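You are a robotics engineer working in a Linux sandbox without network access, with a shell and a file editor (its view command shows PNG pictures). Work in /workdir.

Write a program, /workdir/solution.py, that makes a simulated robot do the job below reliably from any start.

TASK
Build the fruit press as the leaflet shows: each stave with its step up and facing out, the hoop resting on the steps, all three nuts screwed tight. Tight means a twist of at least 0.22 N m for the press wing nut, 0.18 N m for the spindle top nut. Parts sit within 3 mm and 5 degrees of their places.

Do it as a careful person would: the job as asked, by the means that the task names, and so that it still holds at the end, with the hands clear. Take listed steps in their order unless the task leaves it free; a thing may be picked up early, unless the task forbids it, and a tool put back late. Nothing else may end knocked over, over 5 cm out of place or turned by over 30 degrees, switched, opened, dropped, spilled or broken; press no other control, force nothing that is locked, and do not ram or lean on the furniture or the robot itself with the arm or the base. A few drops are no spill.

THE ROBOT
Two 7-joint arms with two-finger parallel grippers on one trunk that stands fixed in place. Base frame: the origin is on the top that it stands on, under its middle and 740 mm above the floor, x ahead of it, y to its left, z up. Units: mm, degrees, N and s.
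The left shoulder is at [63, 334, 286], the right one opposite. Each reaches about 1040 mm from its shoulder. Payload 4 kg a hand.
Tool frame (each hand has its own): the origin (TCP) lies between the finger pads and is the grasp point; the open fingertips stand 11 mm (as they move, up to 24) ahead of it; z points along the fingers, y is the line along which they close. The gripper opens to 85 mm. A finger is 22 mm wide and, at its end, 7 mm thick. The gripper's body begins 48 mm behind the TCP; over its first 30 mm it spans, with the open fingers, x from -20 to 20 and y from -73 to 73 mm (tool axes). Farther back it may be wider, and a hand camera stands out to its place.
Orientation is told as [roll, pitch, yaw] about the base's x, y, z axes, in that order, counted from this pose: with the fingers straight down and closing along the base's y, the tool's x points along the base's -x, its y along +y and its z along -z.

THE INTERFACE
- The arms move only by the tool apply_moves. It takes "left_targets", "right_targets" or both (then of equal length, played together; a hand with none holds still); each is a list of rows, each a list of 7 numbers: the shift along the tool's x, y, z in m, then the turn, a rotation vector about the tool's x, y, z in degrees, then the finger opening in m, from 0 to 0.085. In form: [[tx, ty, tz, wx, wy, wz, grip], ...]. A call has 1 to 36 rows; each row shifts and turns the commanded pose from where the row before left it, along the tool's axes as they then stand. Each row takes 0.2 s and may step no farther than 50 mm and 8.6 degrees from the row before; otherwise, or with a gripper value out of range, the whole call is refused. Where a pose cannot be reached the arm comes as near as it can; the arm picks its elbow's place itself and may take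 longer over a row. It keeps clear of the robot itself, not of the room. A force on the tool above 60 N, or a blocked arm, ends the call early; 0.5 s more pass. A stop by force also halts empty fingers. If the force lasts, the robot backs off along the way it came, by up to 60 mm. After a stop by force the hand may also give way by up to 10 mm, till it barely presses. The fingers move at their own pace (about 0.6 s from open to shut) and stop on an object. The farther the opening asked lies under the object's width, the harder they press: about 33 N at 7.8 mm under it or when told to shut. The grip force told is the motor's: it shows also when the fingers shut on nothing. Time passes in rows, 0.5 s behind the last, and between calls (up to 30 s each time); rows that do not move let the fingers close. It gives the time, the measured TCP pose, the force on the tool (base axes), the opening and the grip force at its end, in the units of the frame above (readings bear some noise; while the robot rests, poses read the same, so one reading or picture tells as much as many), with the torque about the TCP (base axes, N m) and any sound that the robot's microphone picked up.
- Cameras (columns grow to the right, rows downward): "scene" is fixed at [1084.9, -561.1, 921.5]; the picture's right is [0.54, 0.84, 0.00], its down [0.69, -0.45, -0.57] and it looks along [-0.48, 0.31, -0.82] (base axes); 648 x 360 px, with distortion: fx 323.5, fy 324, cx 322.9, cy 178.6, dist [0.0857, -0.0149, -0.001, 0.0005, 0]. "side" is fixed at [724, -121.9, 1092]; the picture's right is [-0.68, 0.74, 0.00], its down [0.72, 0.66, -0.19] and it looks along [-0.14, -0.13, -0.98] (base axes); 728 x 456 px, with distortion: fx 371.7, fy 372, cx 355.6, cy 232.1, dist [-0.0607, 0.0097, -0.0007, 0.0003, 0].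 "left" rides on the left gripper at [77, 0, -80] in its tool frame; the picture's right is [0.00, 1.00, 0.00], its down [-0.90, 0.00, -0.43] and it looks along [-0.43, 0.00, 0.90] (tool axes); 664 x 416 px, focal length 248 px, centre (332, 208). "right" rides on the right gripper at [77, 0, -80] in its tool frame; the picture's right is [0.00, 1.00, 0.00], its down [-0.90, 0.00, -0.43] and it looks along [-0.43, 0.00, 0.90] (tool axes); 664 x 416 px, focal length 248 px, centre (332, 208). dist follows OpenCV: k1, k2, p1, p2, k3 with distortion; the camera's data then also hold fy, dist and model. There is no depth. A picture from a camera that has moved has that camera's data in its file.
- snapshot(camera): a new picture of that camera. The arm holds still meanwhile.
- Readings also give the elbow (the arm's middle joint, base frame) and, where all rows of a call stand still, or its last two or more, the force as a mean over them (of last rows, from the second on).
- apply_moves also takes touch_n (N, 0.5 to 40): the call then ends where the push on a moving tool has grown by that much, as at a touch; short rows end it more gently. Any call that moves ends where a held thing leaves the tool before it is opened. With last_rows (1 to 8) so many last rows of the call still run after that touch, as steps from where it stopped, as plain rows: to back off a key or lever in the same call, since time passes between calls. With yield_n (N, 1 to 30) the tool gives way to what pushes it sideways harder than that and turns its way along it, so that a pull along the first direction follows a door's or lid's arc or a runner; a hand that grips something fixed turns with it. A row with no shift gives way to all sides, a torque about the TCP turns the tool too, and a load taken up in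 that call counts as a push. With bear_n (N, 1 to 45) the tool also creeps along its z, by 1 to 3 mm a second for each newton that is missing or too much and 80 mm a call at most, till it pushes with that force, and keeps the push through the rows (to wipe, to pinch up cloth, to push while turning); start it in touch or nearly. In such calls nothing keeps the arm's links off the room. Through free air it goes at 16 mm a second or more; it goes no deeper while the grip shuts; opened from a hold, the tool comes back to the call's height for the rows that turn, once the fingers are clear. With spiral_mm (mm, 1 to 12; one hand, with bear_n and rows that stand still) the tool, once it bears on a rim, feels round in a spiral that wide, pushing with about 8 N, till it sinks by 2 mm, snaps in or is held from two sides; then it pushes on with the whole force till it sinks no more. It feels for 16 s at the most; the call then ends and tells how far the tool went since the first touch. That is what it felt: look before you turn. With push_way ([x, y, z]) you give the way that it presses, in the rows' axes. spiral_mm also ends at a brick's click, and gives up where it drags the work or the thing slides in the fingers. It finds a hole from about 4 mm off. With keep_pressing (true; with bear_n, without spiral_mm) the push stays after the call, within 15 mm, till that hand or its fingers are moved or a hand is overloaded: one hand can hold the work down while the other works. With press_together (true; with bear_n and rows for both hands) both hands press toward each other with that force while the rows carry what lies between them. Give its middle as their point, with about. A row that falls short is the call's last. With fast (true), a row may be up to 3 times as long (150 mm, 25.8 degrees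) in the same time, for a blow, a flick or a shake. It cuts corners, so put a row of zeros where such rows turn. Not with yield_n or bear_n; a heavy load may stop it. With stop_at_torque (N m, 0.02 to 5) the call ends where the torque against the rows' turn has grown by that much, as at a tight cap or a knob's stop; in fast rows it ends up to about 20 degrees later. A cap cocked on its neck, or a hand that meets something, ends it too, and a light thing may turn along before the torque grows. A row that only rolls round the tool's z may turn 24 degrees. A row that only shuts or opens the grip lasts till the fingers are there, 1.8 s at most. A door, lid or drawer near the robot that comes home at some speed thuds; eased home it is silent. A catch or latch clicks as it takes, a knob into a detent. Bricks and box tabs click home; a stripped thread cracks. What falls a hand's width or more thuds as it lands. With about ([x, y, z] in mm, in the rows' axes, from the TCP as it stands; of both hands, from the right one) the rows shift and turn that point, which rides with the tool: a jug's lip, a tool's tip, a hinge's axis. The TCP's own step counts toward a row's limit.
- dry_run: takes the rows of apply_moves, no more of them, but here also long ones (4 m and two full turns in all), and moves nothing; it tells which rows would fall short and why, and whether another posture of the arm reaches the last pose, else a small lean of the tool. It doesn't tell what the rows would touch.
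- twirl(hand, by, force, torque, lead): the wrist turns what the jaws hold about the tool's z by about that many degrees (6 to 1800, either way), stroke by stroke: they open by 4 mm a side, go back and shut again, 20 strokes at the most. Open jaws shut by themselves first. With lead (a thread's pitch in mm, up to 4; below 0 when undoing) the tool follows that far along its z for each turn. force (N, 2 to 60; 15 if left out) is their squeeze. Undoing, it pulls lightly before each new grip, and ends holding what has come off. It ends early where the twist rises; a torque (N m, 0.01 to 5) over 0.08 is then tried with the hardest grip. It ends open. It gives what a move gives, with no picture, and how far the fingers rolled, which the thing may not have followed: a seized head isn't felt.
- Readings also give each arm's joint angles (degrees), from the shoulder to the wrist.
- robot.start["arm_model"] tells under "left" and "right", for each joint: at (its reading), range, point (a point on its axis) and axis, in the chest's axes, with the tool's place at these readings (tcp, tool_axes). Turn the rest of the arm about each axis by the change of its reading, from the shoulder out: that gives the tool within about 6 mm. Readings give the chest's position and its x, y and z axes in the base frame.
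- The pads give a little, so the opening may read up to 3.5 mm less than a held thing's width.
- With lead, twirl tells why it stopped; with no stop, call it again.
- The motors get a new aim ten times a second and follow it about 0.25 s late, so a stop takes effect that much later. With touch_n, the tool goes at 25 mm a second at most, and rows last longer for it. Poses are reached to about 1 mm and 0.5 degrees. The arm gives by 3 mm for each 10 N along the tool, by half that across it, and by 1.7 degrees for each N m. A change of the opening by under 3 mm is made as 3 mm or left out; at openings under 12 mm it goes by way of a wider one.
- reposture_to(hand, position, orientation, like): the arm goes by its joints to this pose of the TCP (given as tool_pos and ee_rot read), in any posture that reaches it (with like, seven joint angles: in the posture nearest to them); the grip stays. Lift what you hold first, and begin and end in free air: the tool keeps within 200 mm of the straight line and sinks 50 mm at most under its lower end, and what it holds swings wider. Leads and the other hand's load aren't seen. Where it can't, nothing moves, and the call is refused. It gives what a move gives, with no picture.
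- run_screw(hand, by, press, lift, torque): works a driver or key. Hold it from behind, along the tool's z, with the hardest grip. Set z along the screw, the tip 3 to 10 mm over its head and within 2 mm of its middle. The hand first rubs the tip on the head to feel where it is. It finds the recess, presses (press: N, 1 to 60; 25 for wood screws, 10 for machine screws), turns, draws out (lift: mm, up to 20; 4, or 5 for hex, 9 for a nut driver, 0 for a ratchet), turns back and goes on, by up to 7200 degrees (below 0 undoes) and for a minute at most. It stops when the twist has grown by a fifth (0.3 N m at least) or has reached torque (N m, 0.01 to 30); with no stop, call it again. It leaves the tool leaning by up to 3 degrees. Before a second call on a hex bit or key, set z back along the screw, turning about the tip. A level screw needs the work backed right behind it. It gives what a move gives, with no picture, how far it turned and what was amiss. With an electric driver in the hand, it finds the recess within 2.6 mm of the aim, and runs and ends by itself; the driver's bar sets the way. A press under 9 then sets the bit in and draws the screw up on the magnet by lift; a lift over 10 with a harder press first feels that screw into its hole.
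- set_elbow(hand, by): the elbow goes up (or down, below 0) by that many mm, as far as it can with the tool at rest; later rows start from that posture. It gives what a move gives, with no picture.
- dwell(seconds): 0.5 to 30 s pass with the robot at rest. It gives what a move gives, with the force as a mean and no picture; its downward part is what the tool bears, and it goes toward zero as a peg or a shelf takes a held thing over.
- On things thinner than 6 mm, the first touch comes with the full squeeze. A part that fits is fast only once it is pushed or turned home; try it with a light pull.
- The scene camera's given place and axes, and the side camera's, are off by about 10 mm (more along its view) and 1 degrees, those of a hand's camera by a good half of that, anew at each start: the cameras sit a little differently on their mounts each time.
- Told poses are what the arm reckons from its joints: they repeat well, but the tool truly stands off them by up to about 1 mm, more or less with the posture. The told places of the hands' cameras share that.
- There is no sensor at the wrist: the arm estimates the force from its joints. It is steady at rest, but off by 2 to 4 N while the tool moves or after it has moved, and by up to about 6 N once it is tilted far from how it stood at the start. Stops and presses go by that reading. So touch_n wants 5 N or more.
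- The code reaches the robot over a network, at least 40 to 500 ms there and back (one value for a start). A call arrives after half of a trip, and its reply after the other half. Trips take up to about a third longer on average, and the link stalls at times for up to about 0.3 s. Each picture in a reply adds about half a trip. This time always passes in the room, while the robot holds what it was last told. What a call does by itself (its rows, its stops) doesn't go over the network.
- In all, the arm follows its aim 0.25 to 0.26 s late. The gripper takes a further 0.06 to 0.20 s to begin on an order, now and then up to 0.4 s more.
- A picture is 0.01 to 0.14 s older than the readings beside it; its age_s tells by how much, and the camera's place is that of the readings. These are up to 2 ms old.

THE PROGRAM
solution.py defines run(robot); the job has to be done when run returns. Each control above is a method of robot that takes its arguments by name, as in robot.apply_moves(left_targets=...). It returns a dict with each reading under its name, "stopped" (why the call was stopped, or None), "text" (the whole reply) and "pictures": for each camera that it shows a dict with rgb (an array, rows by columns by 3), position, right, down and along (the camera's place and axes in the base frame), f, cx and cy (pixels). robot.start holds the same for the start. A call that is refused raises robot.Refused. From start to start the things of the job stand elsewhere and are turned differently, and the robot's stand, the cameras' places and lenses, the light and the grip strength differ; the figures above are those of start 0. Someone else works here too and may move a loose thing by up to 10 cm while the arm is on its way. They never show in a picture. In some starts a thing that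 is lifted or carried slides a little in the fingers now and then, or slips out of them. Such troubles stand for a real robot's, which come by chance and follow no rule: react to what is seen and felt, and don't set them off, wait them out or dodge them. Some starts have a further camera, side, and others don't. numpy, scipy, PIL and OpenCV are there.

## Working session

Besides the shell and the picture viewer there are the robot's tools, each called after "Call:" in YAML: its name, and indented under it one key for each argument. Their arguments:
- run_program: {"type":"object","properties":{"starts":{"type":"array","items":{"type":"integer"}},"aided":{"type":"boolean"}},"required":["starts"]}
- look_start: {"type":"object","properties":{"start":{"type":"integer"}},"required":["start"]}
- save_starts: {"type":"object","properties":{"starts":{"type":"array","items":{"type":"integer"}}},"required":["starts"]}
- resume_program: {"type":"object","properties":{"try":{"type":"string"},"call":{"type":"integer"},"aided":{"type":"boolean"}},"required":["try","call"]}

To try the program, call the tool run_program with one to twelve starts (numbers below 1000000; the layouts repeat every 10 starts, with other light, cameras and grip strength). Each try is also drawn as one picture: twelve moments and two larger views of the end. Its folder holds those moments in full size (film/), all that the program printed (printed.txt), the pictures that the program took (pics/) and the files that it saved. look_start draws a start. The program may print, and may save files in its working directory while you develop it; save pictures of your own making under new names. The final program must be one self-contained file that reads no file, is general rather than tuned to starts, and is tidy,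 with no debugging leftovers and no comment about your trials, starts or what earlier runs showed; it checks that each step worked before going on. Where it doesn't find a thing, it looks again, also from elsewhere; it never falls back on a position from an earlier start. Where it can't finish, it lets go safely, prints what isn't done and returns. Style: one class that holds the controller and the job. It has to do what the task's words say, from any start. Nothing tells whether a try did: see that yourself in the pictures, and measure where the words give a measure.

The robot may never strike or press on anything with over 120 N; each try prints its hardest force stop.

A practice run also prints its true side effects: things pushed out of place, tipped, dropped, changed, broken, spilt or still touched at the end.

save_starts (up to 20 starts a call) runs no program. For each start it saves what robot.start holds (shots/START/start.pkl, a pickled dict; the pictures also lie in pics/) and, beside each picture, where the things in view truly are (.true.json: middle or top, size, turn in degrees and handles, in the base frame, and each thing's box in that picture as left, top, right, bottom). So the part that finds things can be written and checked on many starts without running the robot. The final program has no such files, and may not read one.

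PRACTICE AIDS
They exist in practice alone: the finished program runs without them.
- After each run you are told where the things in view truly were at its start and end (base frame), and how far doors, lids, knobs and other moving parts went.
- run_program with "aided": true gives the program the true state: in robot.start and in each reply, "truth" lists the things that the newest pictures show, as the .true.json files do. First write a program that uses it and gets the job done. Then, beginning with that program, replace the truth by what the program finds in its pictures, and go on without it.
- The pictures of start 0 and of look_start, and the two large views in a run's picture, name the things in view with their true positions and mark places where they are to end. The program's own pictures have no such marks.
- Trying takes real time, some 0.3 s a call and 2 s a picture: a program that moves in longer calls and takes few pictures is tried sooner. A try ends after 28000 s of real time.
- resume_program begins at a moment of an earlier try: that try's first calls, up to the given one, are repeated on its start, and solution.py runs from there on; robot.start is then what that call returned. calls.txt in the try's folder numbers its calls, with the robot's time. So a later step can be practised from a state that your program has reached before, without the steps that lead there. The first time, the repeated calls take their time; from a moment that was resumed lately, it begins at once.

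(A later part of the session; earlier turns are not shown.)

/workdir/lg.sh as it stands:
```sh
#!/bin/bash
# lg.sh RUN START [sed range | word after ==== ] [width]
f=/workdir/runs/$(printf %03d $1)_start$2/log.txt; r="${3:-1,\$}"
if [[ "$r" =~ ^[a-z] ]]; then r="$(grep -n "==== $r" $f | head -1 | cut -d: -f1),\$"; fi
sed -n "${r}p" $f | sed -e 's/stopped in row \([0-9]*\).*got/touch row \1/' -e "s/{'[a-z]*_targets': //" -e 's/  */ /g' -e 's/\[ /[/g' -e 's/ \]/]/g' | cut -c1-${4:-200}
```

Call:
run_program:
  starts: [70,71,72,73,74,75,76,77,78,79]

```text
start 70: the program ran to its end; ended at 1373 s after 557 calls; force stops 0; side effects: none; picture: runs/024_start70/film.png
truly, at the start (base frame, mm): fruit press base middle [559.0, -186.0, 102.0], turned 5.0 degrees; slotted foot ring middle [828.0, -163.0, 17.0], turned 3.0 degrees; oak press stave middle [161.0, -260.0, 59.0], turned 0.0 degrees; oak press stave middle [213.0, -260.0, 59.0], turned 0.0 degrees; oak press stave middle [265.0, -260.0, 59.0], turned 0.0 degrees; oak press stave middle [317.0, -260.0, 59.0], turned 0.0 degrees; oak press stave middle [369.0, -260.0, 59.0], turned 0.0 degrees; oak press stave middle [161.0, -190.0, 59.0], turned 0.0 degrees; oak press stave middle [213.0, -190.0, 59.0], turned 0.0 degrees; oak press stave middle [265.0, -190.0, 59.0], turned 0.0 degrees; oak press stave middle [317.0, -190.0, 59.0], turned 0.0 degrees; oak press stave middle [369.0, -190.0, 59.0], turned 0.0 degrees; press basket hoop middle [776.0, -316.0, 21.0], turned 3.0 degrees; pressing plunger middle [932.0, -268.0, 54.0], turned 3.0 degrees; press beam with spindle middle [265.0, -118.0, 75.0], turned 0.0 degrees; press turning bar middle [265.0, -335.0, 24.0], turned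 0.0 degrees
truly, at the end (base frame, mm): fruit press base middle [559.0, -186.0, 102.0], turned 5.0 degrees; slotted foot ring middle [558.0, -175.0, 39.0], turned -175.0 degrees; oak press stave middle [604.0, -155.0, 81.0], turned 113.0 degrees; oak press stave middle [562.0, -224.0, 81.0], turned 5.0 degrees; oak press stave middle [512.0, -194.0, 81.0], turned -67.0 degrees; oak press stave middle [532.0, -218.0, 81.0], turned -31.0 degrees; oak press stave middle [584.0, -132.0, 81.0], turned 148.0 degrees; oak press stave middle [509.0, -163.0, 81.0], turned -103.0 degrees; oak press stave middle [554.0, -125.0, 81.0], turned -175.0 degrees; oak press stave middle [526.0, -136.0, 81.0], turned -139.0 degrees; oak press stave middle [591.0, -212.0, 81.0], turned 41.0 degrees; oak press stave middle [607.0, -186.0, 81.0], turned 77.0 degrees; press basket hoop middle [558.0, -174.0, 131.0], turned -110.0 degrees; pressing plunger middle [558.0, -175.0, 76.0], turned 4.0 degrees; press beam with spindle middle [558.0, -175.0, 192.0], turned -175.0 degrees; press turning bar middle [559.0, -175.0, 236.0], turned -175.0 degrees
The press is built and its three nuts are tight.

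start 71: the program ran to its end; ended at 1569 s after 578 calls; force stops 0; side effects: none; picture: runs/024_start71/film.png
truly, at the start (base frame, mm): fruit press base middle [559.0, -176.0, 102.0], turned 3.0 degrees; slotted foot ring middle [835.0, -156.0, 17.0], turned -2.0 degrees; oak press stave middle [161.0, -260.0, 59.0], turned 0.0 degrees; oak press stave middle [213.0, -260.0, 59.0], turned 0.0 degrees; oak press stave middle [265.0, -260.0, 59.0], turned 0.0 degrees; oak press stave middle [317.0, -260.0, 59.0], turned 0.0 degrees; oak press stave middle [369.0, -260.0, 59.0], turned 0.0 degrees; oak press stave middle [161.0, -190.0, 59.0], turned 0.0 degrees; oak press stave middle [213.0, -190.0, 59.0], turned 0.0 degrees; oak press stave middle [265.0, -190.0, 59.0], turned 0.0 degrees; oak press stave middle [317.0, -190.0, 59.0], turned 0.0 degrees; oak press stave middle [369.0, -190.0, 59.0], turned 0.0 degrees; press basket hoop middle [789.0, -335.0, 21.0], turned 160.0 degrees; pressing plunger middle [929.0, -269.0, 54.0], turned -2.0 degrees; press beam with spindle middle [265.0, -118.0, 75.0], turned 0.0 degrees; press turning bar middle [197.0, -352.0, 14.0], turned -9.0 degrees
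truly, at the end (base frame, mm): fruit press base middle [561.0, -175.0, 102.0], turned 2.0 degrees; slotted foot ring middle [561.0, -164.0, 39.0], turned -179.0 degrees; oak press stave middle [608.0, -147.0, 81.0], turned 109.0 degrees; oak press stave middle [562.0, -214.0, 81.0], turned 1.0 degrees; oak press stave middle [514.0, -180.0, 81.0], turned -71.0 degrees; oak press stave middle [590.0, -123.0, 81.0], turned 145.0 degrees; oak press stave middle [533.0, -205.0, 81.0], turned -35.0 degrees; oak press stave middle [514.0, -149.0, 81.0], turned -107.0 degrees; oak press stave middle [560.0, -114.0, 81.0], turned -179.0 degrees; oak press stave middle [531.0, -124.0, 81.0], turned -143.0 degrees; oak press stave middle [592.0, -204.0, 81.0], turned 37.0 degrees; oak press stave middle [609.0, -178.0, 81.0], turned 73.0 degrees; press basket hoop middle [560.0, -163.0, 131.0], turned 22.0 degrees; pressing plunger middle [562.0, -164.0, 76.0], turned -145.0 degrees; press beam with spindle middle [561.0, -164.0, 192.0], turned -178.0 degrees; press turning bar middle [561.0, -164.0, 236.0], turned 2.0 degrees
The press is built and its three nuts are tight.

start 72: the program ran to its end; ended at 2107 s after 769 calls; force stops 0; side effects: none; picture: runs/024_start72/film.png
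truly, at the start (base frame, mm): fruit press base middle [563.0, -202.0, 102.0], turned -5.0 degrees; slotted foot ring middle [837.0, -151.0, 17.0], turned -2.0 degrees; oak press stave middle [158.0, -245.0, 59.0], turned 2.0 degrees; oak press stave middle [210.0, -243.0, 59.0], turned 2.0 degrees; oak press stave middle [262.0, -241.0, 59.0], turned 2.0 degrees; oak press stave middle [314.0, -239.0, 59.0], turned 2.0 degrees; oak press stave middle [366.0, -237.0, 59.0], turned 2.0 degrees; oak press stave middle [156.0, -175.0, 59.0], turned 2.0 degrees; oak press stave middle [208.0, -173.0, 59.0], turned 2.0 degrees; oak press stave middle [260.0, -171.0, 59.0], turned 2.0 degrees; oak press stave middle [312.0, -169.0, 59.0], turned 2.0 degrees; oak press stave middle [364.0, -167.0, 59.0], turned 2.0 degrees; press basket hoop middle [771.0, -298.0, 21.0], turned -2.0 degrees; pressing plunger middle [972.0, -347.0, 54.0], turned -5.0 degrees; press beam with spindle middle [257.0, -99.0, 75.0], turned 2.0 degrees; press turning bar middle [258.0, -350.0, 14.0], turned 36.0 degrees
truly, at the end (base frame, mm): fruit press base middle [563.0, -202.0, 102.0], turned -5.0 degrees; slotted foot ring middle [565.0, -190.0, 39.0], turned 175.0 degrees; oak press stave middle [614.0, -179.0, 81.0], turned 103.0 degrees; oak press stave middle [570.0, -140.0, 81.0], turned 175.0 degrees; oak press stave middle [532.0, -228.0, 81.0], turned -41.0 degrees; oak press stave middle [598.0, -153.0, 81.0], turned 139.0 degrees; oak press stave middle [519.0, -170.0, 81.0], turned -113.0 degrees; oak press stave middle [561.0, -240.0, 81.0], turned -5.0 degrees; oak press stave middle [516.0, -201.0, 81.0], turned -77.0 degrees; oak press stave middle [540.0, -147.0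, 81.0], turned -149.0 degrees; oak press stave middle [591.0, -233.0, 81.0], turned 31.0 degrees; oak press stave middle [611.0, -210.0, 81.0], turned 67.0 degrees; press basket hoop middle [566.0, -189.0, 131.0], turned -123.0 degrees; pressing plunger middle [565.0, -189.0, 76.0], turned -164.0 degrees; press beam with spindle middle [565.0, -191.0, 192.0], turned 175.0 degrees; press turning bar middle [565.0, -191.0, 236.0], turned 175.0 degrees
Setback with the stave: the hand was stopped on its way (stopped in row 13 (right hand): the held thing left the tool; the commanded pose is now the measured one).
Setback with the wing nut: found no clear way for the hand.
Setback with the wing nut: found no clear way for the hand.
Setback with the wing nut: found no clear way for the hand.
Setback with the wing nut: found no clear way for the hand.
Setback with the wing nut: it leans otherwise than it seemed to.
Setback with the wing nut: the hand was stopped on its way (stopped in row 10 (left hand): the held thing left the tool; the commanded pose is now the measured one).
Setback with the bar: the hand was stopped on its way (stopped in row 9 (right hand): the held thing left the tool; the commanded pose is now the measured one).
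Setback with the top nut: the hand was stopped on its way (stopped in row 32 (right hand): the held thing left the tool; the commanded pose is now the measured one).
Setback with the top nut: it leans otherwise than it seemed to.
The press is built and its three nuts are tight.

start 73: the program ran to its end; ended at 1935 s after 777 calls; force stops 0; side effects: none; picture: runs/024_start73/film.png
truly, at the start (base frame, mm): fruit press base middle [554.0, -171.0, 102.0], turned -1.0 degrees; slotted foot ring middle [815.0, -146.0, 17.0], turned 0.0 degrees; oak press stave middle [160.0, -250.0, 59.0], turned -5.0 degrees; oak press stave middle [211.0, -254.0, 59.0], turned -5.0 degrees; oak press stave middle [263.0, -259.0, 59.0], turned -5.0 degrees; oak press stave middle [315.0, -263.0, 59.0], turned -5.0 degrees; oak press stave middle [367.0, -268.0, 59.0], turned -5.0 degrees; oak press stave middle [166.0, -180.0, 59.0], turned -5.0 degrees; oak press stave middle [217.0, -185.0, 59.0], turned -5.0 degrees; oak press stave middle [269.0, -189.0, 59.0], turned -5.0 degrees; oak press stave middle [321.0, -193.0, 59.0], turned -5.0 degrees; oak press stave middle [373.0, -198.0, 59.0], turned -5.0 degrees; press basket hoop middle [782.0, -354.0, 21.0], turned 14.0 degrees; pressing plunger middle [946.0, -341.0, 54.0], turned 96.0 degrees; press beam with spindle middle [275.0, -117.0, 75.0], turned -5.0 degrees; press turning bar middle [257.0, -333.0, 24.0], turned -5.0 degrees
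truly, at the end (base frame, mm): fruit press base middle [550.0, -169.0, 102.0], turned -4.0 degrees; slotted foot ring middle [552.0, -158.0, 39.0], turned 176.0 degrees; oak press stave middle [600.0, -146.0, 81.0], turned 104.0 degrees; oak press stave middle [555.0, -108.0, 81.0], turned 176.0 degrees; oak press stave middle [584.0, -120.0, 81.0], turned 140.0 degrees; oak press stave middle [520.0, -196.0, 81.0], turned -40.0 degrees; oak press stave middle [505.0, -139.0, 81.0], turned -112.0 degrees; oak press stave middle [548.0, -207.0, 81.0], turned -4.0 degrees; oak press stave middle [503.0, -170.0, 81.0], turned -76.0 degrees; oak press stave middle [525.0, -115.0, 81.0], turned -149.0 degrees; oak press stave middle [578.0, -201.0, 81.0], turned 32.0 degrees; oak press stave middle [598.0, -177.0, 81.0], turned 68.0 degrees; press basket hoop middle [552.0, -157.0, 131.0], turned -110.0 degrees; pressing plunger middle [552.0, -158.0, 76.0], turned -20.0 degrees; press beam with spindle middle [552.0, -158.0, 192.0], turned 176.0 degrees; press turning bar middle [552.0, -157.0, 236.0], turned 176.0 degrees
Setback with the wing nut: the hand was stopped on its way (out of reach).
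Setback with the wing nut: the hand was stopped on its way (out of reach).
Setback with the wing nut: the fingers did not get hold of it.
Setback with the wing nut: the fingers did not get hold of it.
The press is built and its three nuts are tight.

start 74: the program ran to its end; ended at 1656 s after 635 calls; force stops 0; side effects: none; picture: runs/024_start74/film.png
truly, at the start (base frame, mm): fruit press base middle [550.0, -180.0, 102.0], turned 0.0 degrees; slotted foot ring middle [833.0, -149.0, 17.0], turned 2.0 degrees; oak press stave middle [165.0, -264.0, 59.0], turned 2.0 degrees; oak press stave middle [217.0, -263.0, 59.0], turned 2.0 degrees; oak press stave middle [269.0, -261.0, 59.0], turned 2.0 degrees; oak press stave middle [321.0, -260.0, 59.0], turned 2.0 degrees; oak press stave middle [373.0, -258.0, 59.0], turned 2.0 degrees; oak press stave middle [163.0, -194.0, 59.0], turned 2.0 degrees; oak press stave middle [215.0, -193.0, 59.0], turned 2.0 degrees; oak press stave middle [267.0, -191.0, 59.0], turned 2.0 degrees; oak press stave middle [319.0, -190.0, 59.0], turned 2.0 degrees; oak press stave middle [371.0, -188.0, 59.0], turned 2.0 degrees; press basket hoop middle [718.0, -360.0, 18.0], turned -107.0 degrees; pressing plunger middle [935.0, -256.0, 54.0], turned 2.0 degrees; press beam with spindle middle [265.0, -119.0, 75.0], turned 2.0 degrees; press turning bar middle [249.0, -349.0, 20.0], turned -102.0 degrees
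truly, at the end (base frame, mm): fruit press base middle [551.0, -178.0, 102.0], turned -1.0 degrees; slotted foot ring middle [552.0, -167.0, 39.0], turned 179.0 degrees; oak press stave middle [599.0, -153.0, 81.0], turned 107.0 degrees; oak press stave middle [553.0, -117.0, 81.0], turned 179.0 degrees; oak press stave middle [522.0, -207.0, 81.0], turned -37.0 degrees; oak press stave middle [582.0, -127.0, 81.0], turned 143.0 degrees; oak press stave middle [504.0, -151.0, 81.0], turned -110.0 degrees; oak press stave middle [551.0, -217.0, 81.0], turned -1.0 degrees; oak press stave middle [504.0, -181.0, 81.0], turned -73.0 degrees; oak press stave middle [523.0, -126.0, 81.0], turned -145.0 degrees; oak press stave middle [580.0, -208.0, 81.0], turned 35.0 degrees; oak press stave middle [599.0, -183.0, 81.0], turned 71.0 degrees; press basket hoop middle [552.0, -167.0, 131.0], turned -129.0 degrees; pressing plunger middle [552.0, -166.0, 76.0], turned -59.0 degrees; press beam with spindle middle [552.0, -167.0, 192.0], turned -1.0 degrees; press turning bar middle [552.0, -166.0, 236.0], turned -1.0 degrees
Setback with the wing nut: it has shifted in the fingers.
Setback with the wing nut: the fingers did not get hold of it.
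The press is built and its three nuts are tight.

start 75: the program ran to its end; ended at 2024 s after 784 calls; force stops 0; side effects: none; picture: runs/024_start75/film.png
truly, at the start (base frame, mm): fruit press base middle [550.0, -180.0, 102.0], turned 0.0 degrees; slotted foot ring middle [825.0, -156.0, 17.0], turned 0.0 degrees; oak press stave middle [166.0, -255.0, 59.0], turned -1.0 degrees; oak press stave middle [218.0, -256.0, 59.0], turned -1.0 degrees; oak press stave middle [270.0, -257.0, 59.0], turned -1.0 degrees; oak press stave middle [322.0, -258.0, 59.0], turned -1.0 degrees; oak press stave middle [374.0, -258.0, 59.0], turned -1.0 degrees; oak press stave middle [167.0, -185.0, 59.0], turned -1.0 degrees; oak press stave middle [219.0, -186.0, 59.0], turned -1.0 degrees; oak press stave middle [271.0, -187.0, 59.0], turned -1.0 degrees; oak press stave middle [323.0, -188.0, 59.0], turned -1.0 degrees; oak press stave middle [375.0, -188.0, 59.0], turned -1.0 degrees; press basket hoop middle [683.0, -353.0, 18.0], turned 169.0 degrees; pressing plunger middle [827.0, -276.0, 54.0], turned -81.0 degrees; press beam with spindle middle [272.0, -115.0, 75.0], turned -1.0 degrees; press turning bar middle [324.0, -389.0, 14.0], turned 158.0 degrees
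truly, at the end (base frame, mm): fruit press base middle [550.0, -180.0, 102.0], turned 0.0 degrees; slotted foot ring middle [551.0, -169.0, 39.0], turned 180.0 degrees; oak press stave middle [598.0, -154.0, 81.0], turned 108.0 degrees; oak press stave middle [551.0, -119.0, 81.0], turned 180.0 degrees; oak press stave middle [581.0, -128.0, 81.0], turned 144.0 degrees; oak press stave middle [522.0, -209.0, 81.0], turned -36.0 degrees; oak press stave middle [503.0, -153.0, 81.0], turned -108.0 degrees; oak press stave middle [551.0, -219.0, 81.0], turned 0.0 degrees; oak press stave middle [503.0, -184.0, 81.0], turned -72.0 degrees; oak press stave middle [522.0, -128.0, 81.0], turned -144.0 degrees; oak press stave middle [581.0, -209.0, 81.0], turned 36.0 degrees; oak press stave middle [599.0, -185.0, 81.0], turned 72.0 degrees; press basket hoop middle [551.0, -168.0, 131.0], turned -172.0 degrees; pressing plunger middle [551.0, -168.0, 76.0], turned -145.0 degrees; press beam with spindle middle [551.0, -170.0, 192.0], turned 0.0 degrees; press turning bar middle [551.0, -169.0, 236.0], turned 0.0 degrees
Setback with the wing nut: the fingers did not get hold of it.
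Setback with the wing nut: found no clear way for the hand.
Setback with the wing nut: found no clear way for the hand.
Setback with the wing nut: found no clear way for the hand.
Setback with the wing nut: no grip brings it to its place.
Setback with the wing nut: the fingers did not get hold of it.
Setback with the wing nut: the fingers did not get hold of it.
The press is built and its three nuts are tight.

start 76: the program ran to its end; ended at 1090 s after 425 calls; force stops 0; side effects: fp hoop on the floor; picture: runs/024_start76/film.png
truly, at the start (base frame, mm): fruit press base middle [376.0, 124.0, 102.0], turned 42.0 degrees; slotted foot ring middle [564.0, 338.0, 17.0], turned 41.0 degrees; oak press stave middle [126.0, -210.0, 59.0], turned 41.0 degrees; oak press stave middle [165.0, -175.0, 59.0], turned 41.0 degrees; oak press stave middle [204.0, -141.0, 59.0], turned 41.0 degrees; oak press stave middle [242.0, -106.0, 59.0], turned 41.0 degrees; oak press stave middle [281.0, -72.0, 59.0], turned 41.0 degrees; oak press stave middle [79.0, -157.0, 59.0], turned 41.0 degrees; oak press stave middle [118.0, -123.0, 59.0], turned 41.0 degrees; oak press stave middle [157.0, -89.0, 59.0], turned 41.0 degrees; oak press stave middle [196.0, -54.0, 59.0], turned 41.0 degrees; oak press stave middle [235.0, -20.0, 59.0], turned 41.0 degrees; press basket hoop middle [616.0, 158.0, 21.0], turned -136.0 degrees; pressing plunger middle [788.0, 326.0, 52.0], turned 126.0 degrees; press beam with spindle middle [109.0, -35.0, 75.0], turned 41.0 degrees; press turning bar middle [384.0, -151.0, 14.0], turned 42.0 degrees
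truly, at the end (base frame, mm): fruit press base middle [376.0, 124.0, 102.0], turned 42.0 degrees; slotted foot ring middle [370.0, 132.0, 39.0], turned 42.0 degrees; oak press stave middle [403.0, 95.0, 81.0], turned 42.0 degrees; oak press stave middle [394.0, 175.0, 81.0], turned 150.0 degrees; oak press stave middle [375.0, 82.0, 81.0], turned 7.0 degrees; oak press stave middle [321.0, 142.0, 81.0], turned -102.0 degrees; oak press stave middle [419.0, 121.0, 81.0], turned 78.0 degrees; oak press stave middle [345.0, 88.0, 81.0], turned -29.0 degrees; oak press stave middle [364.0, 182.0, 81.0], turned -174.0 degrees; oak press stave middle [324.0, 111.0, 81.0], turned -66.0 degrees; oak press stave middle [416.0, 152.0, 81.0], turned 115.0 degrees; oak press stave middle [336.0, 169.0, 81.0], turned -138.0 degrees; press basket hoop middle [281.0, 2291.0, -685.0], turned -47.0 degrees; pressing plunger middle [788.0, 326.0, 52.0], turned 126.0 degrees; press beam with spindle middle [109.0, -34.0, 75.0], turned 42.0 degrees; press turning bar middle [384.0, -151.0, 14.0], turned 42.0 degrees
Setback with the hoop: the hand was stopped on its way (stopped in row 9 (left hand): the held thing left the tool; the commanded pose is now the measured one).
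Setback with the hoop: it is nowhere to be seen.
Setback with the hoop: it is nowhere to be seen.
Setback with the hoop: it is nowhere to be seen.
Giving up.
Not in place: hoop, plunger, beam, wing nut, wing nut, bar, top nut.

start 77: the program ran to its end; ended at 1695 s after 604 calls; force stops 0; side effects: none; picture: runs/024_start77/film.png
truly, at the start (base frame, mm): fruit press base middle [550.0, -193.0, 102.0], turned -10.0 degrees; slotted foot ring middle [850.0, -171.0, 17.0], turned 169.0 degrees; oak press stave middle [164.0, -244.0, 59.0], turned -1.0 degrees; oak press stave middle [216.0, -245.0, 59.0], turned -1.0 degrees; oak press stave middle [268.0, -246.0, 59.0], turned -1.0 degrees; oak press stave middle [320.0, -246.0, 59.0], turned -1.0 degrees; oak press stave middle [372.0, -247.0, 59.0], turned -1.0 degrees; oak press stave middle [164.0, -174.0, 59.0], turned -1.0 degrees; oak press stave middle [216.0, -175.0, 59.0], turned -1.0 degrees; oak press stave middle [268.0, -176.0, 59.0], turned -1.0 degrees; oak press stave middle [320.0, -176.0, 59.0], turned -1.0 degrees; oak press stave middle [372.0, -177.0, 59.0], turned -1.0 degrees; press basket hoop middle [764.0, -323.0, 21.0], turned -1.0 degrees; pressing plunger middle [985.0, -341.0, 52.0], turned -64.0 degrees; press beam with spindle middle [269.0, -104.0, 75.0], turned -1.0 degrees; press turning bar middle [267.0, -321.0, 24.0], turned -1.0 degrees
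truly, at the end (base frame, mm): fruit press base middle [550.0, -194.0, 102.0], turned -9.0 degrees; slotted foot ring middle [552.0, -183.0, 39.0], turned -9.0 degrees; oak press stave middle [601.0, -175.0, 81.0], turned 99.0 degrees; oak press stave middle [543.0, -232.0, 81.0], turned -9.0 degrees; oak press stave middle [587.0, -147.0, 81.0], turned 135.0 degrees; oak press stave middle [516.0, -219.0, 81.0], turned -45.0 degrees; oak press stave middle [574.0, -228.0, 81.0], turned 27.0 degrees; oak press stave middle [559.0, -133.0, 81.0], turned 171.0 degrees; oak press stave middle [502.0, -191.0, 81.0], turned -81.0 degrees; oak press stave middle [529.0, -138.0, 81.0], turned -153.0 degrees; oak press stave middle [507.0, -160.0, 81.0], turned -117.0 degrees; oak press stave middle [596.0, -205.0, 81.0], turned 63.0 degrees; press basket hoop middle [551.0, -182.0, 131.0], turned -131.0 degrees; pressing plunger middle [551.0, -182.0, 76.0], turned -68.0 degrees; press beam with spindle middle [552.0, -183.0, 192.0], turned 171.0 degrees; press turning bar middle [551.0, -183.0, 236.0], turned 171.0 degrees
Setback with the stave: the rack is not where it was seen.
The press is built and its three nuts are tight.

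start 78: the program ran to its end; ended at 1957 s after 704 calls; force stops 0; side effects: none; picture: runs/024_start78/film.png
truly, at the start (base frame, mm): fruit press base middle [550.0, -180.0, 102.0], turned 0.0 degrees; slotted foot ring middle [874.0, -155.0, 17.0], turned 170.0 degrees; oak press stave middle [161.0, -260.0, 59.0], turned 0.0 degrees; oak press stave middle [213.0, -260.0, 59.0], turned 0.0 degrees; oak press stave middle [265.0, -260.0, 59.0], turned 0.0 degrees; oak press stave middle [317.0, -260.0, 59.0], turned 0.0 degrees; oak press stave middle [369.0, -260.0, 59.0], turned 0.0 degrees; oak press stave middle [161.0, -190.0, 59.0], turned 0.0 degrees; oak press stave middle [213.0, -190.0, 59.0], turned 0.0 degrees; oak press stave middle [265.0, -190.0, 59.0], turned 0.0 degrees; oak press stave middle [317.0, -190.0, 59.0], turned 0.0 degrees; oak press stave middle [369.0, -190.0, 59.0], turned 0.0 degrees; press basket hoop middle [753.0, -334.0, 21.0], turned -40.0 degrees; pressing plunger middle [984.0, -359.0, 52.0], turned 62.0 degrees; press beam with spindle middle [265.0, -118.0, 75.0], turned 0.0 degrees; press turning bar middle [237.0, -348.0, 20.0], turned -124.0 degrees
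truly, at the end (base frame, mm): fruit press base middle [550.0, -180.0, 102.0], turned 0.0 degrees; slotted foot ring middle [550.0, -169.0, 39.0], turned 0.0 degrees; oak press stave middle [598.0, -153.0, 81.0], turned 108.0 degrees; oak press stave middle [550.0, -119.0, 81.0], turned -180.0 degrees; oak press stave middle [521.0, -209.0, 81.0], turned -36.0 degrees; oak press stave middle [579.0, -128.0, 81.0], turned 144.0 degrees; oak press stave middle [503.0, -153.0, 81.0], turned -108.0 degrees; oak press stave middle [550.0, -219.0, 81.0], turned 0.0 degrees; oak press stave middle [502.0, -184.0, 81.0], turned -72.0 degrees; oak press stave middle [521.0, -128.0, 81.0], turned -144.0 degrees; oak press stave middle [580.0, -210.0, 81.0], turned 36.0 degrees; oak press stave middle [598.0, -184.0, 81.0], turned 72.0 degrees; press basket hoop middle [550.0, -168.0, 131.0], turned -160.0 degrees; pressing plunger middle [550.0, -168.0, 76.0], turned 133.0 degrees; press beam with spindle middle [550.0, -169.0, 192.0], turned 0.0 degrees; press turning bar middle [550.0, -169.0, 236.0], turned 0.0 degrees
Setback with the ring: found no clear way for the hand.
Setback with the ring: found no clear way for the hand.
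Setback with the wing nut: found no clear way for the hand.
Setback with the wing nut: found no clear way for the hand.
Setback with the bar: found no clear way for the hand.
The press is built and its three nuts are tight.

start 79: the program ran to its end; ended at 1424 s after 414 calls; force stops 0; side effects: none; picture: runs/024_start79/film.png
truly, at the start (base frame, mm): fruit press base middle [374.0, 122.0, 102.0], turned 44.0 degrees; slotted foot ring middle [552.0, 332.0, 17.0], turned 45.0 degrees; oak press stave middle [151.0, -218.0, 59.0], turned 46.0 degrees; oak press stave middle [188.0, -180.0, 59.0], turned 46.0 degrees; oak press stave middle [224.0, -143.0, 59.0], turned 46.0 degrees; oak press stave middle [260.0, -106.0, 59.0], turned 46.0 degrees; oak press stave middle [297.0, -69.0, 59.0], turned 46.0 degrees; oak press stave middle [101.0, -169.0, 59.0], turned 46.0 degrees; oak press stave middle [137.0, -132.0, 59.0], turned 46.0 degrees; oak press stave middle [174.0, -94.0, 59.0], turned 46.0 degrees; oak press stave middle [210.0, -57.0, 59.0], turned 46.0 degrees; oak press stave middle [246.0, -20.0, 59.0], turned 46.0 degrees; press basket hoop middle [616.0, 183.0, 21.0], turned 45.0 degrees; pressing plunger middle [747.0, 371.0, 51.0], turned 47.0 degrees; press beam with spindle middle [122.0, -44.0, 75.0], turned 46.0 degrees; press turning bar middle [298.0, -217.0, 14.0], turned 56.0 degrees
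truly, at the end (base frame, mm): fruit press base middle [264.0, 56.0, 102.0], turned 46.0 degrees; slotted foot ring middle [256.0, 63.0, 39.0], turned 46.0 degrees; oak press stave middle [124.0, -271.0, 59.0], turned 49.0 degrees; oak press stave middle [158.0, -232.0, 59.0], turned 49.0 degrees; oak press stave middle [192.0, -193.0, 59.0], turned 49.0 degrees; oak press stave middle [226.0, -154.0, 59.0], turned 49.0 degrees; oak press stave middle [260.0, -115.0, 59.0], turned 49.0 degrees; oak press stave middle [71.0, -226.0, 59.0], turned 49.0 degrees; oak press stave middle [105.0, -186.0, 59.0], turned 49.0 degrees; oak press stave middle [139.0, -147.0, 59.0], turned 49.0 degrees; oak press stave middle [173.0, -108.0, 59.0], turned 49.0 degrees; oak press stave middle [207.0, -69.0, 59.0], turned 49.0 degrees; press basket hoop middle [616.0, 183.0, 21.0], turned 45.0 degrees; pressing plunger middle [747.0, 371.0, 51.0], turned 47.0 degrees; press beam with spindle middle [87.0, -97.0, 75.0], turned 49.0 degrees; press turning bar middle [271.0, -260.0, 14.0], turned 59.0 degrees
Setback with the ring: it slipped out of the fingers.
Setback with the ring: it is nowhere to be seen.
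Setback with the ring: it is nowhere to be seen.
Setback with the ring: it is nowhere to be seen.
Giving up.
Not in place: ring, stave, stave, stave, stave, stave, stave, stave, stave, stave, stave, hoop, plunger, beam, wing nut, wing nut, bar, top nut.
```

```bash
cd /workdir && cp -r src src_old7 && ./lg.sh 24 79 "1,140" 210
```

```text
#1 t2.2 l first_survey.travel 1 at [429.8 163.6 400.6] [-0.1 -0.1 0.1] F [0.2 -0.5 1.3] Tz -0.12 gap 85.3 0.1 J [0 15 -33 74 8 93 148]
#2 t3.4 r first_survey.travel 3 at [493.2 -228. 400.8] [0. -0.1 0.] F [-0.7 0.3 0.6] Tz 0.04 gap 85.3 0.0 J [-16 25 -50 66 19 97 151]
#3 t9.4 r change_to.travel 27 at [387.5 -565.4 400.] [-0.2 0. 145.] F [-0.2 -0.4 0.9] Tz -0.16 gap 85.3 0.1 J [-37 12 -2 75 0 92 1]
#4 t10.4 r change_to.swing_to at [387.6 -565.1 400.4] [-0.1 0. 145.2] F [-0.1 -0.3 0.5] Tz -0.14 gap 85.3 0.1 J [-37 12 -2 75 0 92 1]
#5 t11.2 l overview.withdraw 1 at [430. 163.8 399.9] [0. 0. 0.1] F [0. -0.4 1.6] Tz -0.1 gap 85.3 0.1 J [0 15 -33 74 8 93 148]
#6 t16.8 l overview.travel 25 at [301.8 -66.8 384.8] [0. 25.5 -164.7] F [-0.5 -3.4 3.3] Tz 0.15 gap 85.3 0.1 J [64 19 -16 75 31 89 -96]
#7 snap v000
#8 t21.7 l overview.travel 20 at [354.8 -25.1 384.8] [-0.2 25.7 44.9] F [-1.4 -1.5 0.6] Tz -0.13 gap 85.3 0.0 J [6 28 -48 70 -5 88 85]
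#9 snap v001
#10 t25.6 l overview.travel 15 at [570.2 96.9 379.8] [-0.3 45.6 154.7] F [-1.4 -2.7 1.9] Tz 0.26 gap 85.3 0.1 J [7 7 -19 103 6 24 -4]
#11 snap v002
#12 t28.6 l overview.travel 9 at [480. 407. 385.] [0. 25.5 104.8] F [0. -2.6 3.4] Tz 0.02 gap 85.3 0.0 J [-56 22 -42 76 -11 88 91]
#13 snap v003
#14 t32.3 l change_to.travel 15 at [388.1 564.8 399.9] [-0.1 -0.1 -144.8] F [0.7 -3.7 1.1] Tz -0.11 gap 85.3 0.1 J [-46 13 -14 75 3 92 -3]
#15 t33.8 l change_to.swing_to at [388.1 564.7 400.2] [-0.1 0. -145.] F [0.4 -2.9 1.] Tz -0.14 gap 85.3 0.0 J [-35 12 1 75 0 92 1]
#16 t34.6 r overview.withdraw 1 at [387.7 -565.1 400.3] [-0.1 0. 145.2] F [0. -0.4 0.5] Tz -0.14 gap 85.3 0.0 J [-37 12 -2 75 0 92 1]
#17 t39.3 r overview.travel 18 at [303.7 67.7 383.2] [0. 25.5 164.8] F [1.9 0.9 -0.1] Tz -0.02 gap 85.3 0.1 J [52 22 -35 74 38 92 -101]
#18 snap v004
#19 t44.9 r overview.travel 22 at [354.8 25.5 384.8] [-0.4 25.4 -45.2] F [-1.2 0.9 1.7] Tz -0.05 gap 85.3 0.0 J [8 28 -45 69 -6 89 86]
#20 snap v005
#21 t48.6 r overview.travel 15 at [569.4 -96.3 379.5] [-0.6 45.6 -155.3] F [1.5 -0.4 -0.3] Tz 0.08 gap 85.3 0.1 J [8 7 -17 104 4 24 -2]
#22 snap v006
#23 t51.7 r overview.travel 9 at [479.3 -407.3 384.6] [0.2 25.6 -104.9] F [0.7 0.5 1.4] Tz -0.25 gap 85.3 0.1 J [-52 20 -35 77 -14 88 94]
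#24 snap v007
#25 t54.1 r overview.travel 8 at [379. -218.4 396.6] [0.3 10.6 -160.2] F [-0.3 -0.3 0.2] Tz 0.04 gap 85.3 0.1 J [-54 -8 -61 94 -9 80 13]
#26 snap v008
#27 t60.8 r travel.swing_to at [499.8 -340.2 384.3] [0.2 25.2 105.2] F [1.8 -0.8 -1.3] Tz -0.03 gap 85.3 0.3 J [16 15 0 80 25 86 -93]
#28 t61.6 r overview.travel 1 at [498.8 -341.2 385.1] [-0.2 25.8 105.1] F [-0.6 1.2 0.2] Tz 0.01 gap 85.3 0.0 J [16 15 0 81 26 86 -93]
#29 snap v009
 match base near [372, 142, 30] 36t 0.31 n4868 [365.8, 129.5, 0.0] rpy [0.0, 0.0, 43.3] 17.0s
 match rack near [606, 295, 8] 45t 0.15 n7499 [506.4, 380.9, 0.0] rpy [0.0, 0.0, 48.2] 29.6s
 match rack near [201, -137, 8] 45t 0.34 n7840 [199.7, -118.6, 0.0] rpy [0.0, 0.0, 45.6] 36.2s
 match mat near [606, 295, 8] 36t 0.35 n1855 [612.2, 284.2, 0.0] rpy [0.0, 0.0, 45.0] 9.7s
 match leaflet near [330, 490, 132] 60t 0.25 n562 [465.5, 401.0, 0.0] rpy [0.0, 0.0, 43.1] 11.2s
 match leaflet near [210, -170, 132] 60t 0.12 n745 [208.3, -236.8, 0.0] rpy [0.0, 0.0, 30.0] 31.9s
 refit rack 0.34 n7844 by [0.0, -0.1, 0.0] [0.0, 0.0, -0.0]
 refit rack 0.35 n7857 by [-0.5, -0.2, 0.0] [0.0, 0.0, 0.0]
 refit rack 0.38 n7826 by [-0.3, 0.4, 0.0] [0.0, 0.0, 0.0]
 refit rack 0.38 n7816 by [-0.1, -0.1, 0.0] [0.0, 0.0, 0.0]
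#30 t94.0 r change_to.travel 7 at [386.4 -563.8 400.3] [-0.1 0. 144.9] F [-0.4 1.7 1.1] Tz -0.15 gap 85.3 0.0 J [-59 14 -32 75 8 93 -7]
#31 t96.3 r change_to.swing_to at [387.7 -565.1 400.5] [-0.1 -0.1 145.2] F [0.1 0.9 1.] Tz -0.11 gap 85.3 0.1 J [-36 12 0 75 0 92 1]
#32 t97.1 l overview.withdraw 1 at [388. 564.9 399.8] [-0.1 -0.1 -145.] F [0.4 -3.1 1.1] Tz -0.12 gap 85.3 0.1 J [-35 12 1 76 0 92 1]
#33 t102.7 l overview.travel 20 at [189.7 -115.7 384.6] [0.2 25.5 -179.7] F [-0.3 -2.6 1.5] Tz 0.01 gap 85.3 0.1 J [60 25 -48 74 43 96 -106]
#34 snap v010
#35 t115.3 l travel.swing_to at [251. -87.8 384.3] [0. 25.4 30.1] F [-0.3 -1. 0.5] Tz -0.13 gap 85.3 0.0 J [49 21 0 72 -25 92 101]
#36 t116.1 l overview.travel 1 at [250.9 -89.8 384.7] [0. 25.3 30.1] F [-0.2 -0.9 -0.2] Tz -0.12 gap 85.3 0.0 J [49 21 0 71 -25 92 101]
#37 snap v011
#38 t119.8 l overview.travel 15 at [492. -26.8 378.2] [0.8 45.3 140.6] F [0. -1.5 1.4] Tz 0.21 gap 85.3 0.0 J [54 6 18 104 -9 25 9]
#39 snap v012
#40 t122.7 l overview.travel 9 at [484.4 295.7 384.7] [-0.3 25.6 89.8] F [-0.7 -1.2 0.8] Tz -0.04 gap 85.3 0.0 J [-3 17 14 78 -29 93 108]
#41 snap v013
#42 t125.3 l overview.travel 8 at [337.5 141. 396.9] [-0.2 10.5 144.9] F [0.1 -2.6 1.9] Tz 0.03 gap 85.3 0.1 J [12 -5 -20 95 -2 79 3]
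#43 snap v014
#44 t128.4 l change_to.travel 11 at [388. 565.7 399.4] [0.1 -0.3 -145.2] F [-1. -3.3 2.3] Tz -0.06 gap 85.3 0.1 J [-22 12 19 76 -4 93 5]
#45 t130.0 l change_to.swing_to at [387.8 565.1 400.1] [0. -0.1 -145.2] F [-0.7 -4. 1.3] Tz -0.02 gap 85.3 0.0 J [-35 12 2 75 0 92 2]
#46 t130.8 r overview.withdraw 1 at [387.9 -565.1 400.3] [0. -0.1 145.2] F [-0.3 -0.1 1.2] Tz -0.1 gap 85.3 0.1 J [-36 12 0 75 0 92 1]
#47 t135.8 r overview.travel 20 at [190.8 117.3 383.4] [0.3 25.5 179.8] F [-0.6 0.9 -0.1] Tz -0.12 gap 85.3 0.0 J [60 25 -49 74 43 96 -106]
#48 snap v015
#49 t147.6 r travel.swing_to at [251.3 88.7 384.4] [-0.3 25.6 -30.3] F [-2.4 -0.6 0.6] Tz -0.42 gap 85.3 0.1 J [48 22 -1 71 -25 92 101]
#50 t148.4 r overview.travel 1 at [251.2 88.8 385.1] [0.2 25.5 -29.7] F [-1.1 -0.1 0.1] Tz -0.37 gap 85.3 0.0 J [48 21 -1 71 -25 92 101]
#51 snap v016
#52 t152.1 r overview.travel 15 at [490.8 27.4 379.1] [-0.1 45.6 -139.9] F [0.4 -0.3 0.8] Tz 0.01 gap 85.3 0.0 J [54 6 17 105 -7 24 7]
#53 snap v017
#54 t154.8 r overview.travel 9 at [482.1 -296.3 385.2] [0.2 26.1 -90.1] F [-0.5 0.5 0.8] Tz -0.27 gap 85.3 0.1 J [-4 16 14 79 -29 93 108]
#55 snap v018
#56 t157.5 r overview.travel 8 at [338.1 -140.6 396.] [0.5 10.3 -145.2] F [0.7 1. 1.2] Tz -0.25 gap 85.3 0.1 J [14 -4 -18 95 -1 79 2]
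#57 snap v019
 match base near [372, 142, 30] 36t 0.38 n4412 [365.9, 129.9, 0.0] rpy [0.0, 0.0, 44.5] 14.4s
 match leaflet near [367, 521, 132] 60t 0.28 n789 [464.8, 404.6, 0.0] rpy [0.0, 0.0, 44.7] 6.1s
 match leaflet near [217, -139, 132] 60t 0.12 n1207 [296.5, -299.1, 0.0] rpy [0.0, 0.0, 65.9] 8.6s
#58 t174.4 r change_to.travel 11 at [390.8 -563.7 399.7] [0. -0.1 145.6] F [-0.9 1.8 0.2] Tz -0.09 gap 85.3 0.0 J [-20 13 20 76 -4 93 5]
#59 t176.8 r change_to.swing_to at [388.6 -565. 399.5] [0. -0.2 145.] F [-2.1 0.8 0.6] Tz -0.12 gap 85.3 0.1 J [-35 12 1 75 0 92 1]
#60 t177.5 l overview.withdraw 1 at [388.1 565. 399.9] [0.1 -0.2 -145.3] F [-0.4 -4. 1.1] Tz -0.08 gap 85.3 0.0 J [-35 12 2 75 0 92 2]
#61 t181.7 l overview.travel 14 at [399.9 10.7 382.5] [-0.1 25.5 -149.7] F [0.1 -1.5 2.2] Tz 0.12 gap 85.3 0.1 J [33 24 -42 74 40 94 -103]
#62 snap v020
#63 t194.1 l travel.swing_to at [437.7 63.6 384.8] [0. 25.6 60.2] F [-0.5 -1. 0.4] Tz -0.03 gap 85.3 0.0 J [17 22 -2 71 -24 92 101]
#64 t194.9 l overview.travel 1 at [437.8 63.7 384.7] [0. 25.6 59.6] F [-0.3 -0.9 0.5] Tz -0.1 gap 85.3 0.1 J [17 22 -2 70 -24 93 101]
#65 snap v021
#66 t198.7 l overview.travel 15 at [614.1 237.8 379.6] [0.1 45.6 170.1] F [1.1 -1.1 1.6] Tz 0.05 gap 85.3 0.0 J [24 6 17 104 -8 24 8]
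#67 snap v022
#68 t201.5 l overview.travel 9 at [445.5 513.5 385.6] [-0.3 25.7 120.] F [-0.5 -2.1 0.4] Tz 0.05 gap 85.3 0.0 J [-35 17 11 78 -28 93 107]
#69 snap v023
#70 t204.1 l overview.travel 8 at [398.5 305.6 396.] [-0.4 10.5 175.] F [0.4 -0.9 2.] Tz 0.05 gap 85.3 0.1 J [-17 -4 -19 95 -2 79 3]
#71 snap v024
#72 t207.0 l change_to.travel 7 at [388.4 563.8 399.6] [-0.2 -0.4 -145.2] F [-0.8 -1.2 0.1] Tz 0.11 gap 85.3 0.2 J [-34 12 2 75 0 93 1]
#73 t208.6 l change_to.swing_to at [388. 565. 399.9] [0. 0.1 -145.1] F [-0.5 -1. 0.4] Tz -0.07 gap 85.3 0.0 J [-34 12 2 76 0 92 1]
#74 t209.4 r overview.withdraw 1 at [388.5 -564.9 400.6] [0. -0.2 145.] F [-2.1 1.5 0.2] Tz -0.03 gap 85.3 0.0 J [-35 12 1 75 0 93 1]
#75 t212.9 r overview.travel 14 at [397. -8.7 382.7] [-0.1 25.7 149.9] F [1.9 1.2 1.1] Tz -0.04 gap 85.3 0.1 J [33 24 -43 75 41 94 -104]
#76 snap v025
#77 t224.6 r travel.swing_to at [437.3 -63.6 384.3] [-0.2 25.7 -60.2] F [-1.3 -0.1 1.6] Tz -0.23 gap 85.3 0.0 J [16 22 -3 71 -24 92 100]
#78 t225.6 r overview.travel 1 at [438.4 -63.5 385.1] [0.3 25.4 -60.] F [-1.9 0.4 2.9] Tz -0.27 gap 85.3 0.0 J [17 22 -3 71 -24 92 100]
#79 snap v026
#80 t229.3 r overview.travel 15 at [615.3 -237.2 379.4] [0. 45.3 -169.6] F [0.6 -0.7 -0.2] Tz 0.09 gap 85.3 0.0 J [23 6 16 104 -9 25 9]
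#81 snap v027
#82 t232.2 r overview.travel 9 at [445.4 -511.3 383.5] [0.3 25.8 -120.] F [2.4 0.1 1.6] Tz 0.15 gap 85.3 0.0 J [-34 17 13 78 -28 93 107]
#83 snap v028
#84 t234.8 r overview.travel 8 at [398.3 -306.1 397.2] [0.4 10.4 -175.] F [1.2 -0.7 0.] Tz -0.16 gap 85.3 0.1 J [-19 -4 -21 94 -2 79 3]
#85 snap v029
 match leaflet near [337, 461, 132] 60t 0.41 n662 [467.4, 399.7, 0.0] rpy [0.0, 0.0, 43.8] 4.5s
 match leaflet near [247, -169, 132] 60t 0.12 n703 [230.3, -253.1, 0.0] rpy [0.0, 0.0, 35.7] 6.7s
 match ring near [556, 338, 10] 20t 0.55 n4856 [552.3, 333.0, 5.2] rpy [0.1, 0.1, 45.1] 5.3s
 match hoop near [616, 190, 10] 1t 0.48 n2141 [616.0, 184.5, 4.2] rpy [0.1, 0.2, -0.0] 0.5s
 match plunger near [744, 371, 10] 9t 0.57 n977 [742.7, 366.9, 2.2] rpy [6.4, 6.0, 90.8] 0.9s
 match wing nut near [208, -185, 10] 27t 0.61 n966 [212.0, -186.7, 14.7] rpy [94.8, -1.9, 61.5] 1.1s
 match wing nut near [682, 654, 10] 27t 0.19 n452 [694.4, 653.0, 10.9] rpy [92.0, 8.0, -95.7] 0.5s
 match bar near [294, -215, 10] 108t 0.60 n1407 [297.3, -215.7, 6.2] rpy [1.9, -0.4, 56.3] 2.9s
 match top nut near [-45, -351, 10] 19t 0.11 n132 [-32.9, -344.8, 0.1] rpy [-4.7, 0.9, -0.1] 0.8s
 match top nut near [556, 381, 22] 19t 0.25 n521 [545.2, 376.3, 18.8] rpy [108.0, -0.1, -161.0] 1.2s
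 match top nut near [743, 184, 10] 19t 0.38 n1100 [754.0, 181.6, -2.1] rpy [-11.4, -28.6, 3.0] 1.1s
 match top nut near [66, -74, 10] 19t 0.16 n157 [91.3, -84.3, 27.9] rpy [84.5, -0.1, -144.7] 1.0s
 match top nut near [289, -58, 22] 19t 0.20 n676 [288.7, -62.2, 28.8] rpy [92.4, -0.0, 41.5] 1.3s
 match top nut near [556, 285, 22] 19t 0.21 n1006 [558.1, 287.0, 17.7] rpy [91.0, 0.1, 10.7] 1.3s
 match top nut near [167, -84, 22] 19t 0.15 n417 [186.3, -96.6, 32.4] rpy [81.8, 0.4, -151.1] 1.1s
 match top nut near [31, -38, 22] 19t 0.07 n303 [11.7, -29.9, 29.2] rpy [80.9, -0.8, 31.8] 0.7s
 match top nut near [687, 633, 22] 19t 0.15 n442 [665.2, 636.1, 33.4] rpy [105.6, 0.1, 39.8] 0.4s
WORLD 
 base [365.9, 129.9, 0.0] rpy [0.0, 0.0, 44.5] 
 rack [198.8, -118.7, 0.0] rpy [0.0, 0.0, 45.6] 
 mat [612.2, 284.2, 0.0] rpy [0.0, 0.0, 45.0] 
 leaflet [467.4, 399.7, 0.0] rpy [0.0, 0.0, 43.8] 
 ring [552.3, 333.0, 5.2] rpy [0.0, 0.0, 45.1] 
 hoop [616.1, 184.4, 8.0] rpy [-0.0, -0.0, -0.0] 
 plunger [742.7, 366.9, 6.0] rpy [6.4, 6.0, 90.8] 
 beam [122.3, -43.9, 53.6] rpy [0.0, 0.0, 45.6] 
 wing nut [212.0, -186.7, 17.7] rpy [94.8, -1.9, 61.5] 
 wing nut None 
 bar [297.5, -215.8, 8.0] rpy [0.0, -0.0, 56.3] 
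 top nut [754.0, 181.6, 4.5] rpy [-11.4, -28.6, 3.0]
==== ring: call 85, t234.8, real 485 s, cpu 80 s, 229 MB
#86 t266.7 r peek.travel 17 at [509. 283. 172.] [4.1 26.5 -118.4] F [-0.7 1.1 -0.1] Tz -0.12 gap 85.3 0.0 J [41 54 -31 58 36 48 -13]
#87 snap v030
#88 t269.7 r peek.travel 10 at [555.6 252.7 161.] [-28.7 -2.7 170.3] F [0.7 0.3 -0.6] Tz -0.19 gap 85.3 0.1 J [31 60 -32 50 10 52 -58]
#89 snap v031
 recognise ring 0.67 n1261 by [-0.4, -1.3, 1.9] [-0.8, 0.1, -0.2]
 match ring near [552, 333, 17] 20t 0.67 n1261 [551.9, 331.6, 7.1] rpy [-0.5, 0.7, 44.9] 1.0s
 match ring near [552, 332, 19] 16t 0.67 n1261 [551.9, 331.6, 7.1] rpy [-0.5, 0.7, 44.9] 0.7s
EXAMINED ring True [552.0, 331.8, 8.0] rpy [-0.0, 0.0, 44.9]
PLAN ring left final True score -2.8 w24.5 grip [-33.4, 38.4, 30.8] rpy [0.0, -10.0, -135.0] tilt 10->10 to [365.9, 129.9, 30.0] rpy [0.0, 0.0, -135.5] 8.5s
#90 t283.6 r change_to.travel 22 at [386.4 -562.8 400.8] [0. -0.2 145.] F [-1.1 1.2 1.4] Tz -0.16 gap 85.3 0.0 J [-51 13 -20 75 4 93 -4]
#91 t286.2 r change_to.swing_to at [388.1 -564.6 399.9] [0. -0.2 145.] F [0.5 1.8 -1.] Tz -0.16 gap 85.3 0.1 J [-36 12 0 75 0 92 1]
```

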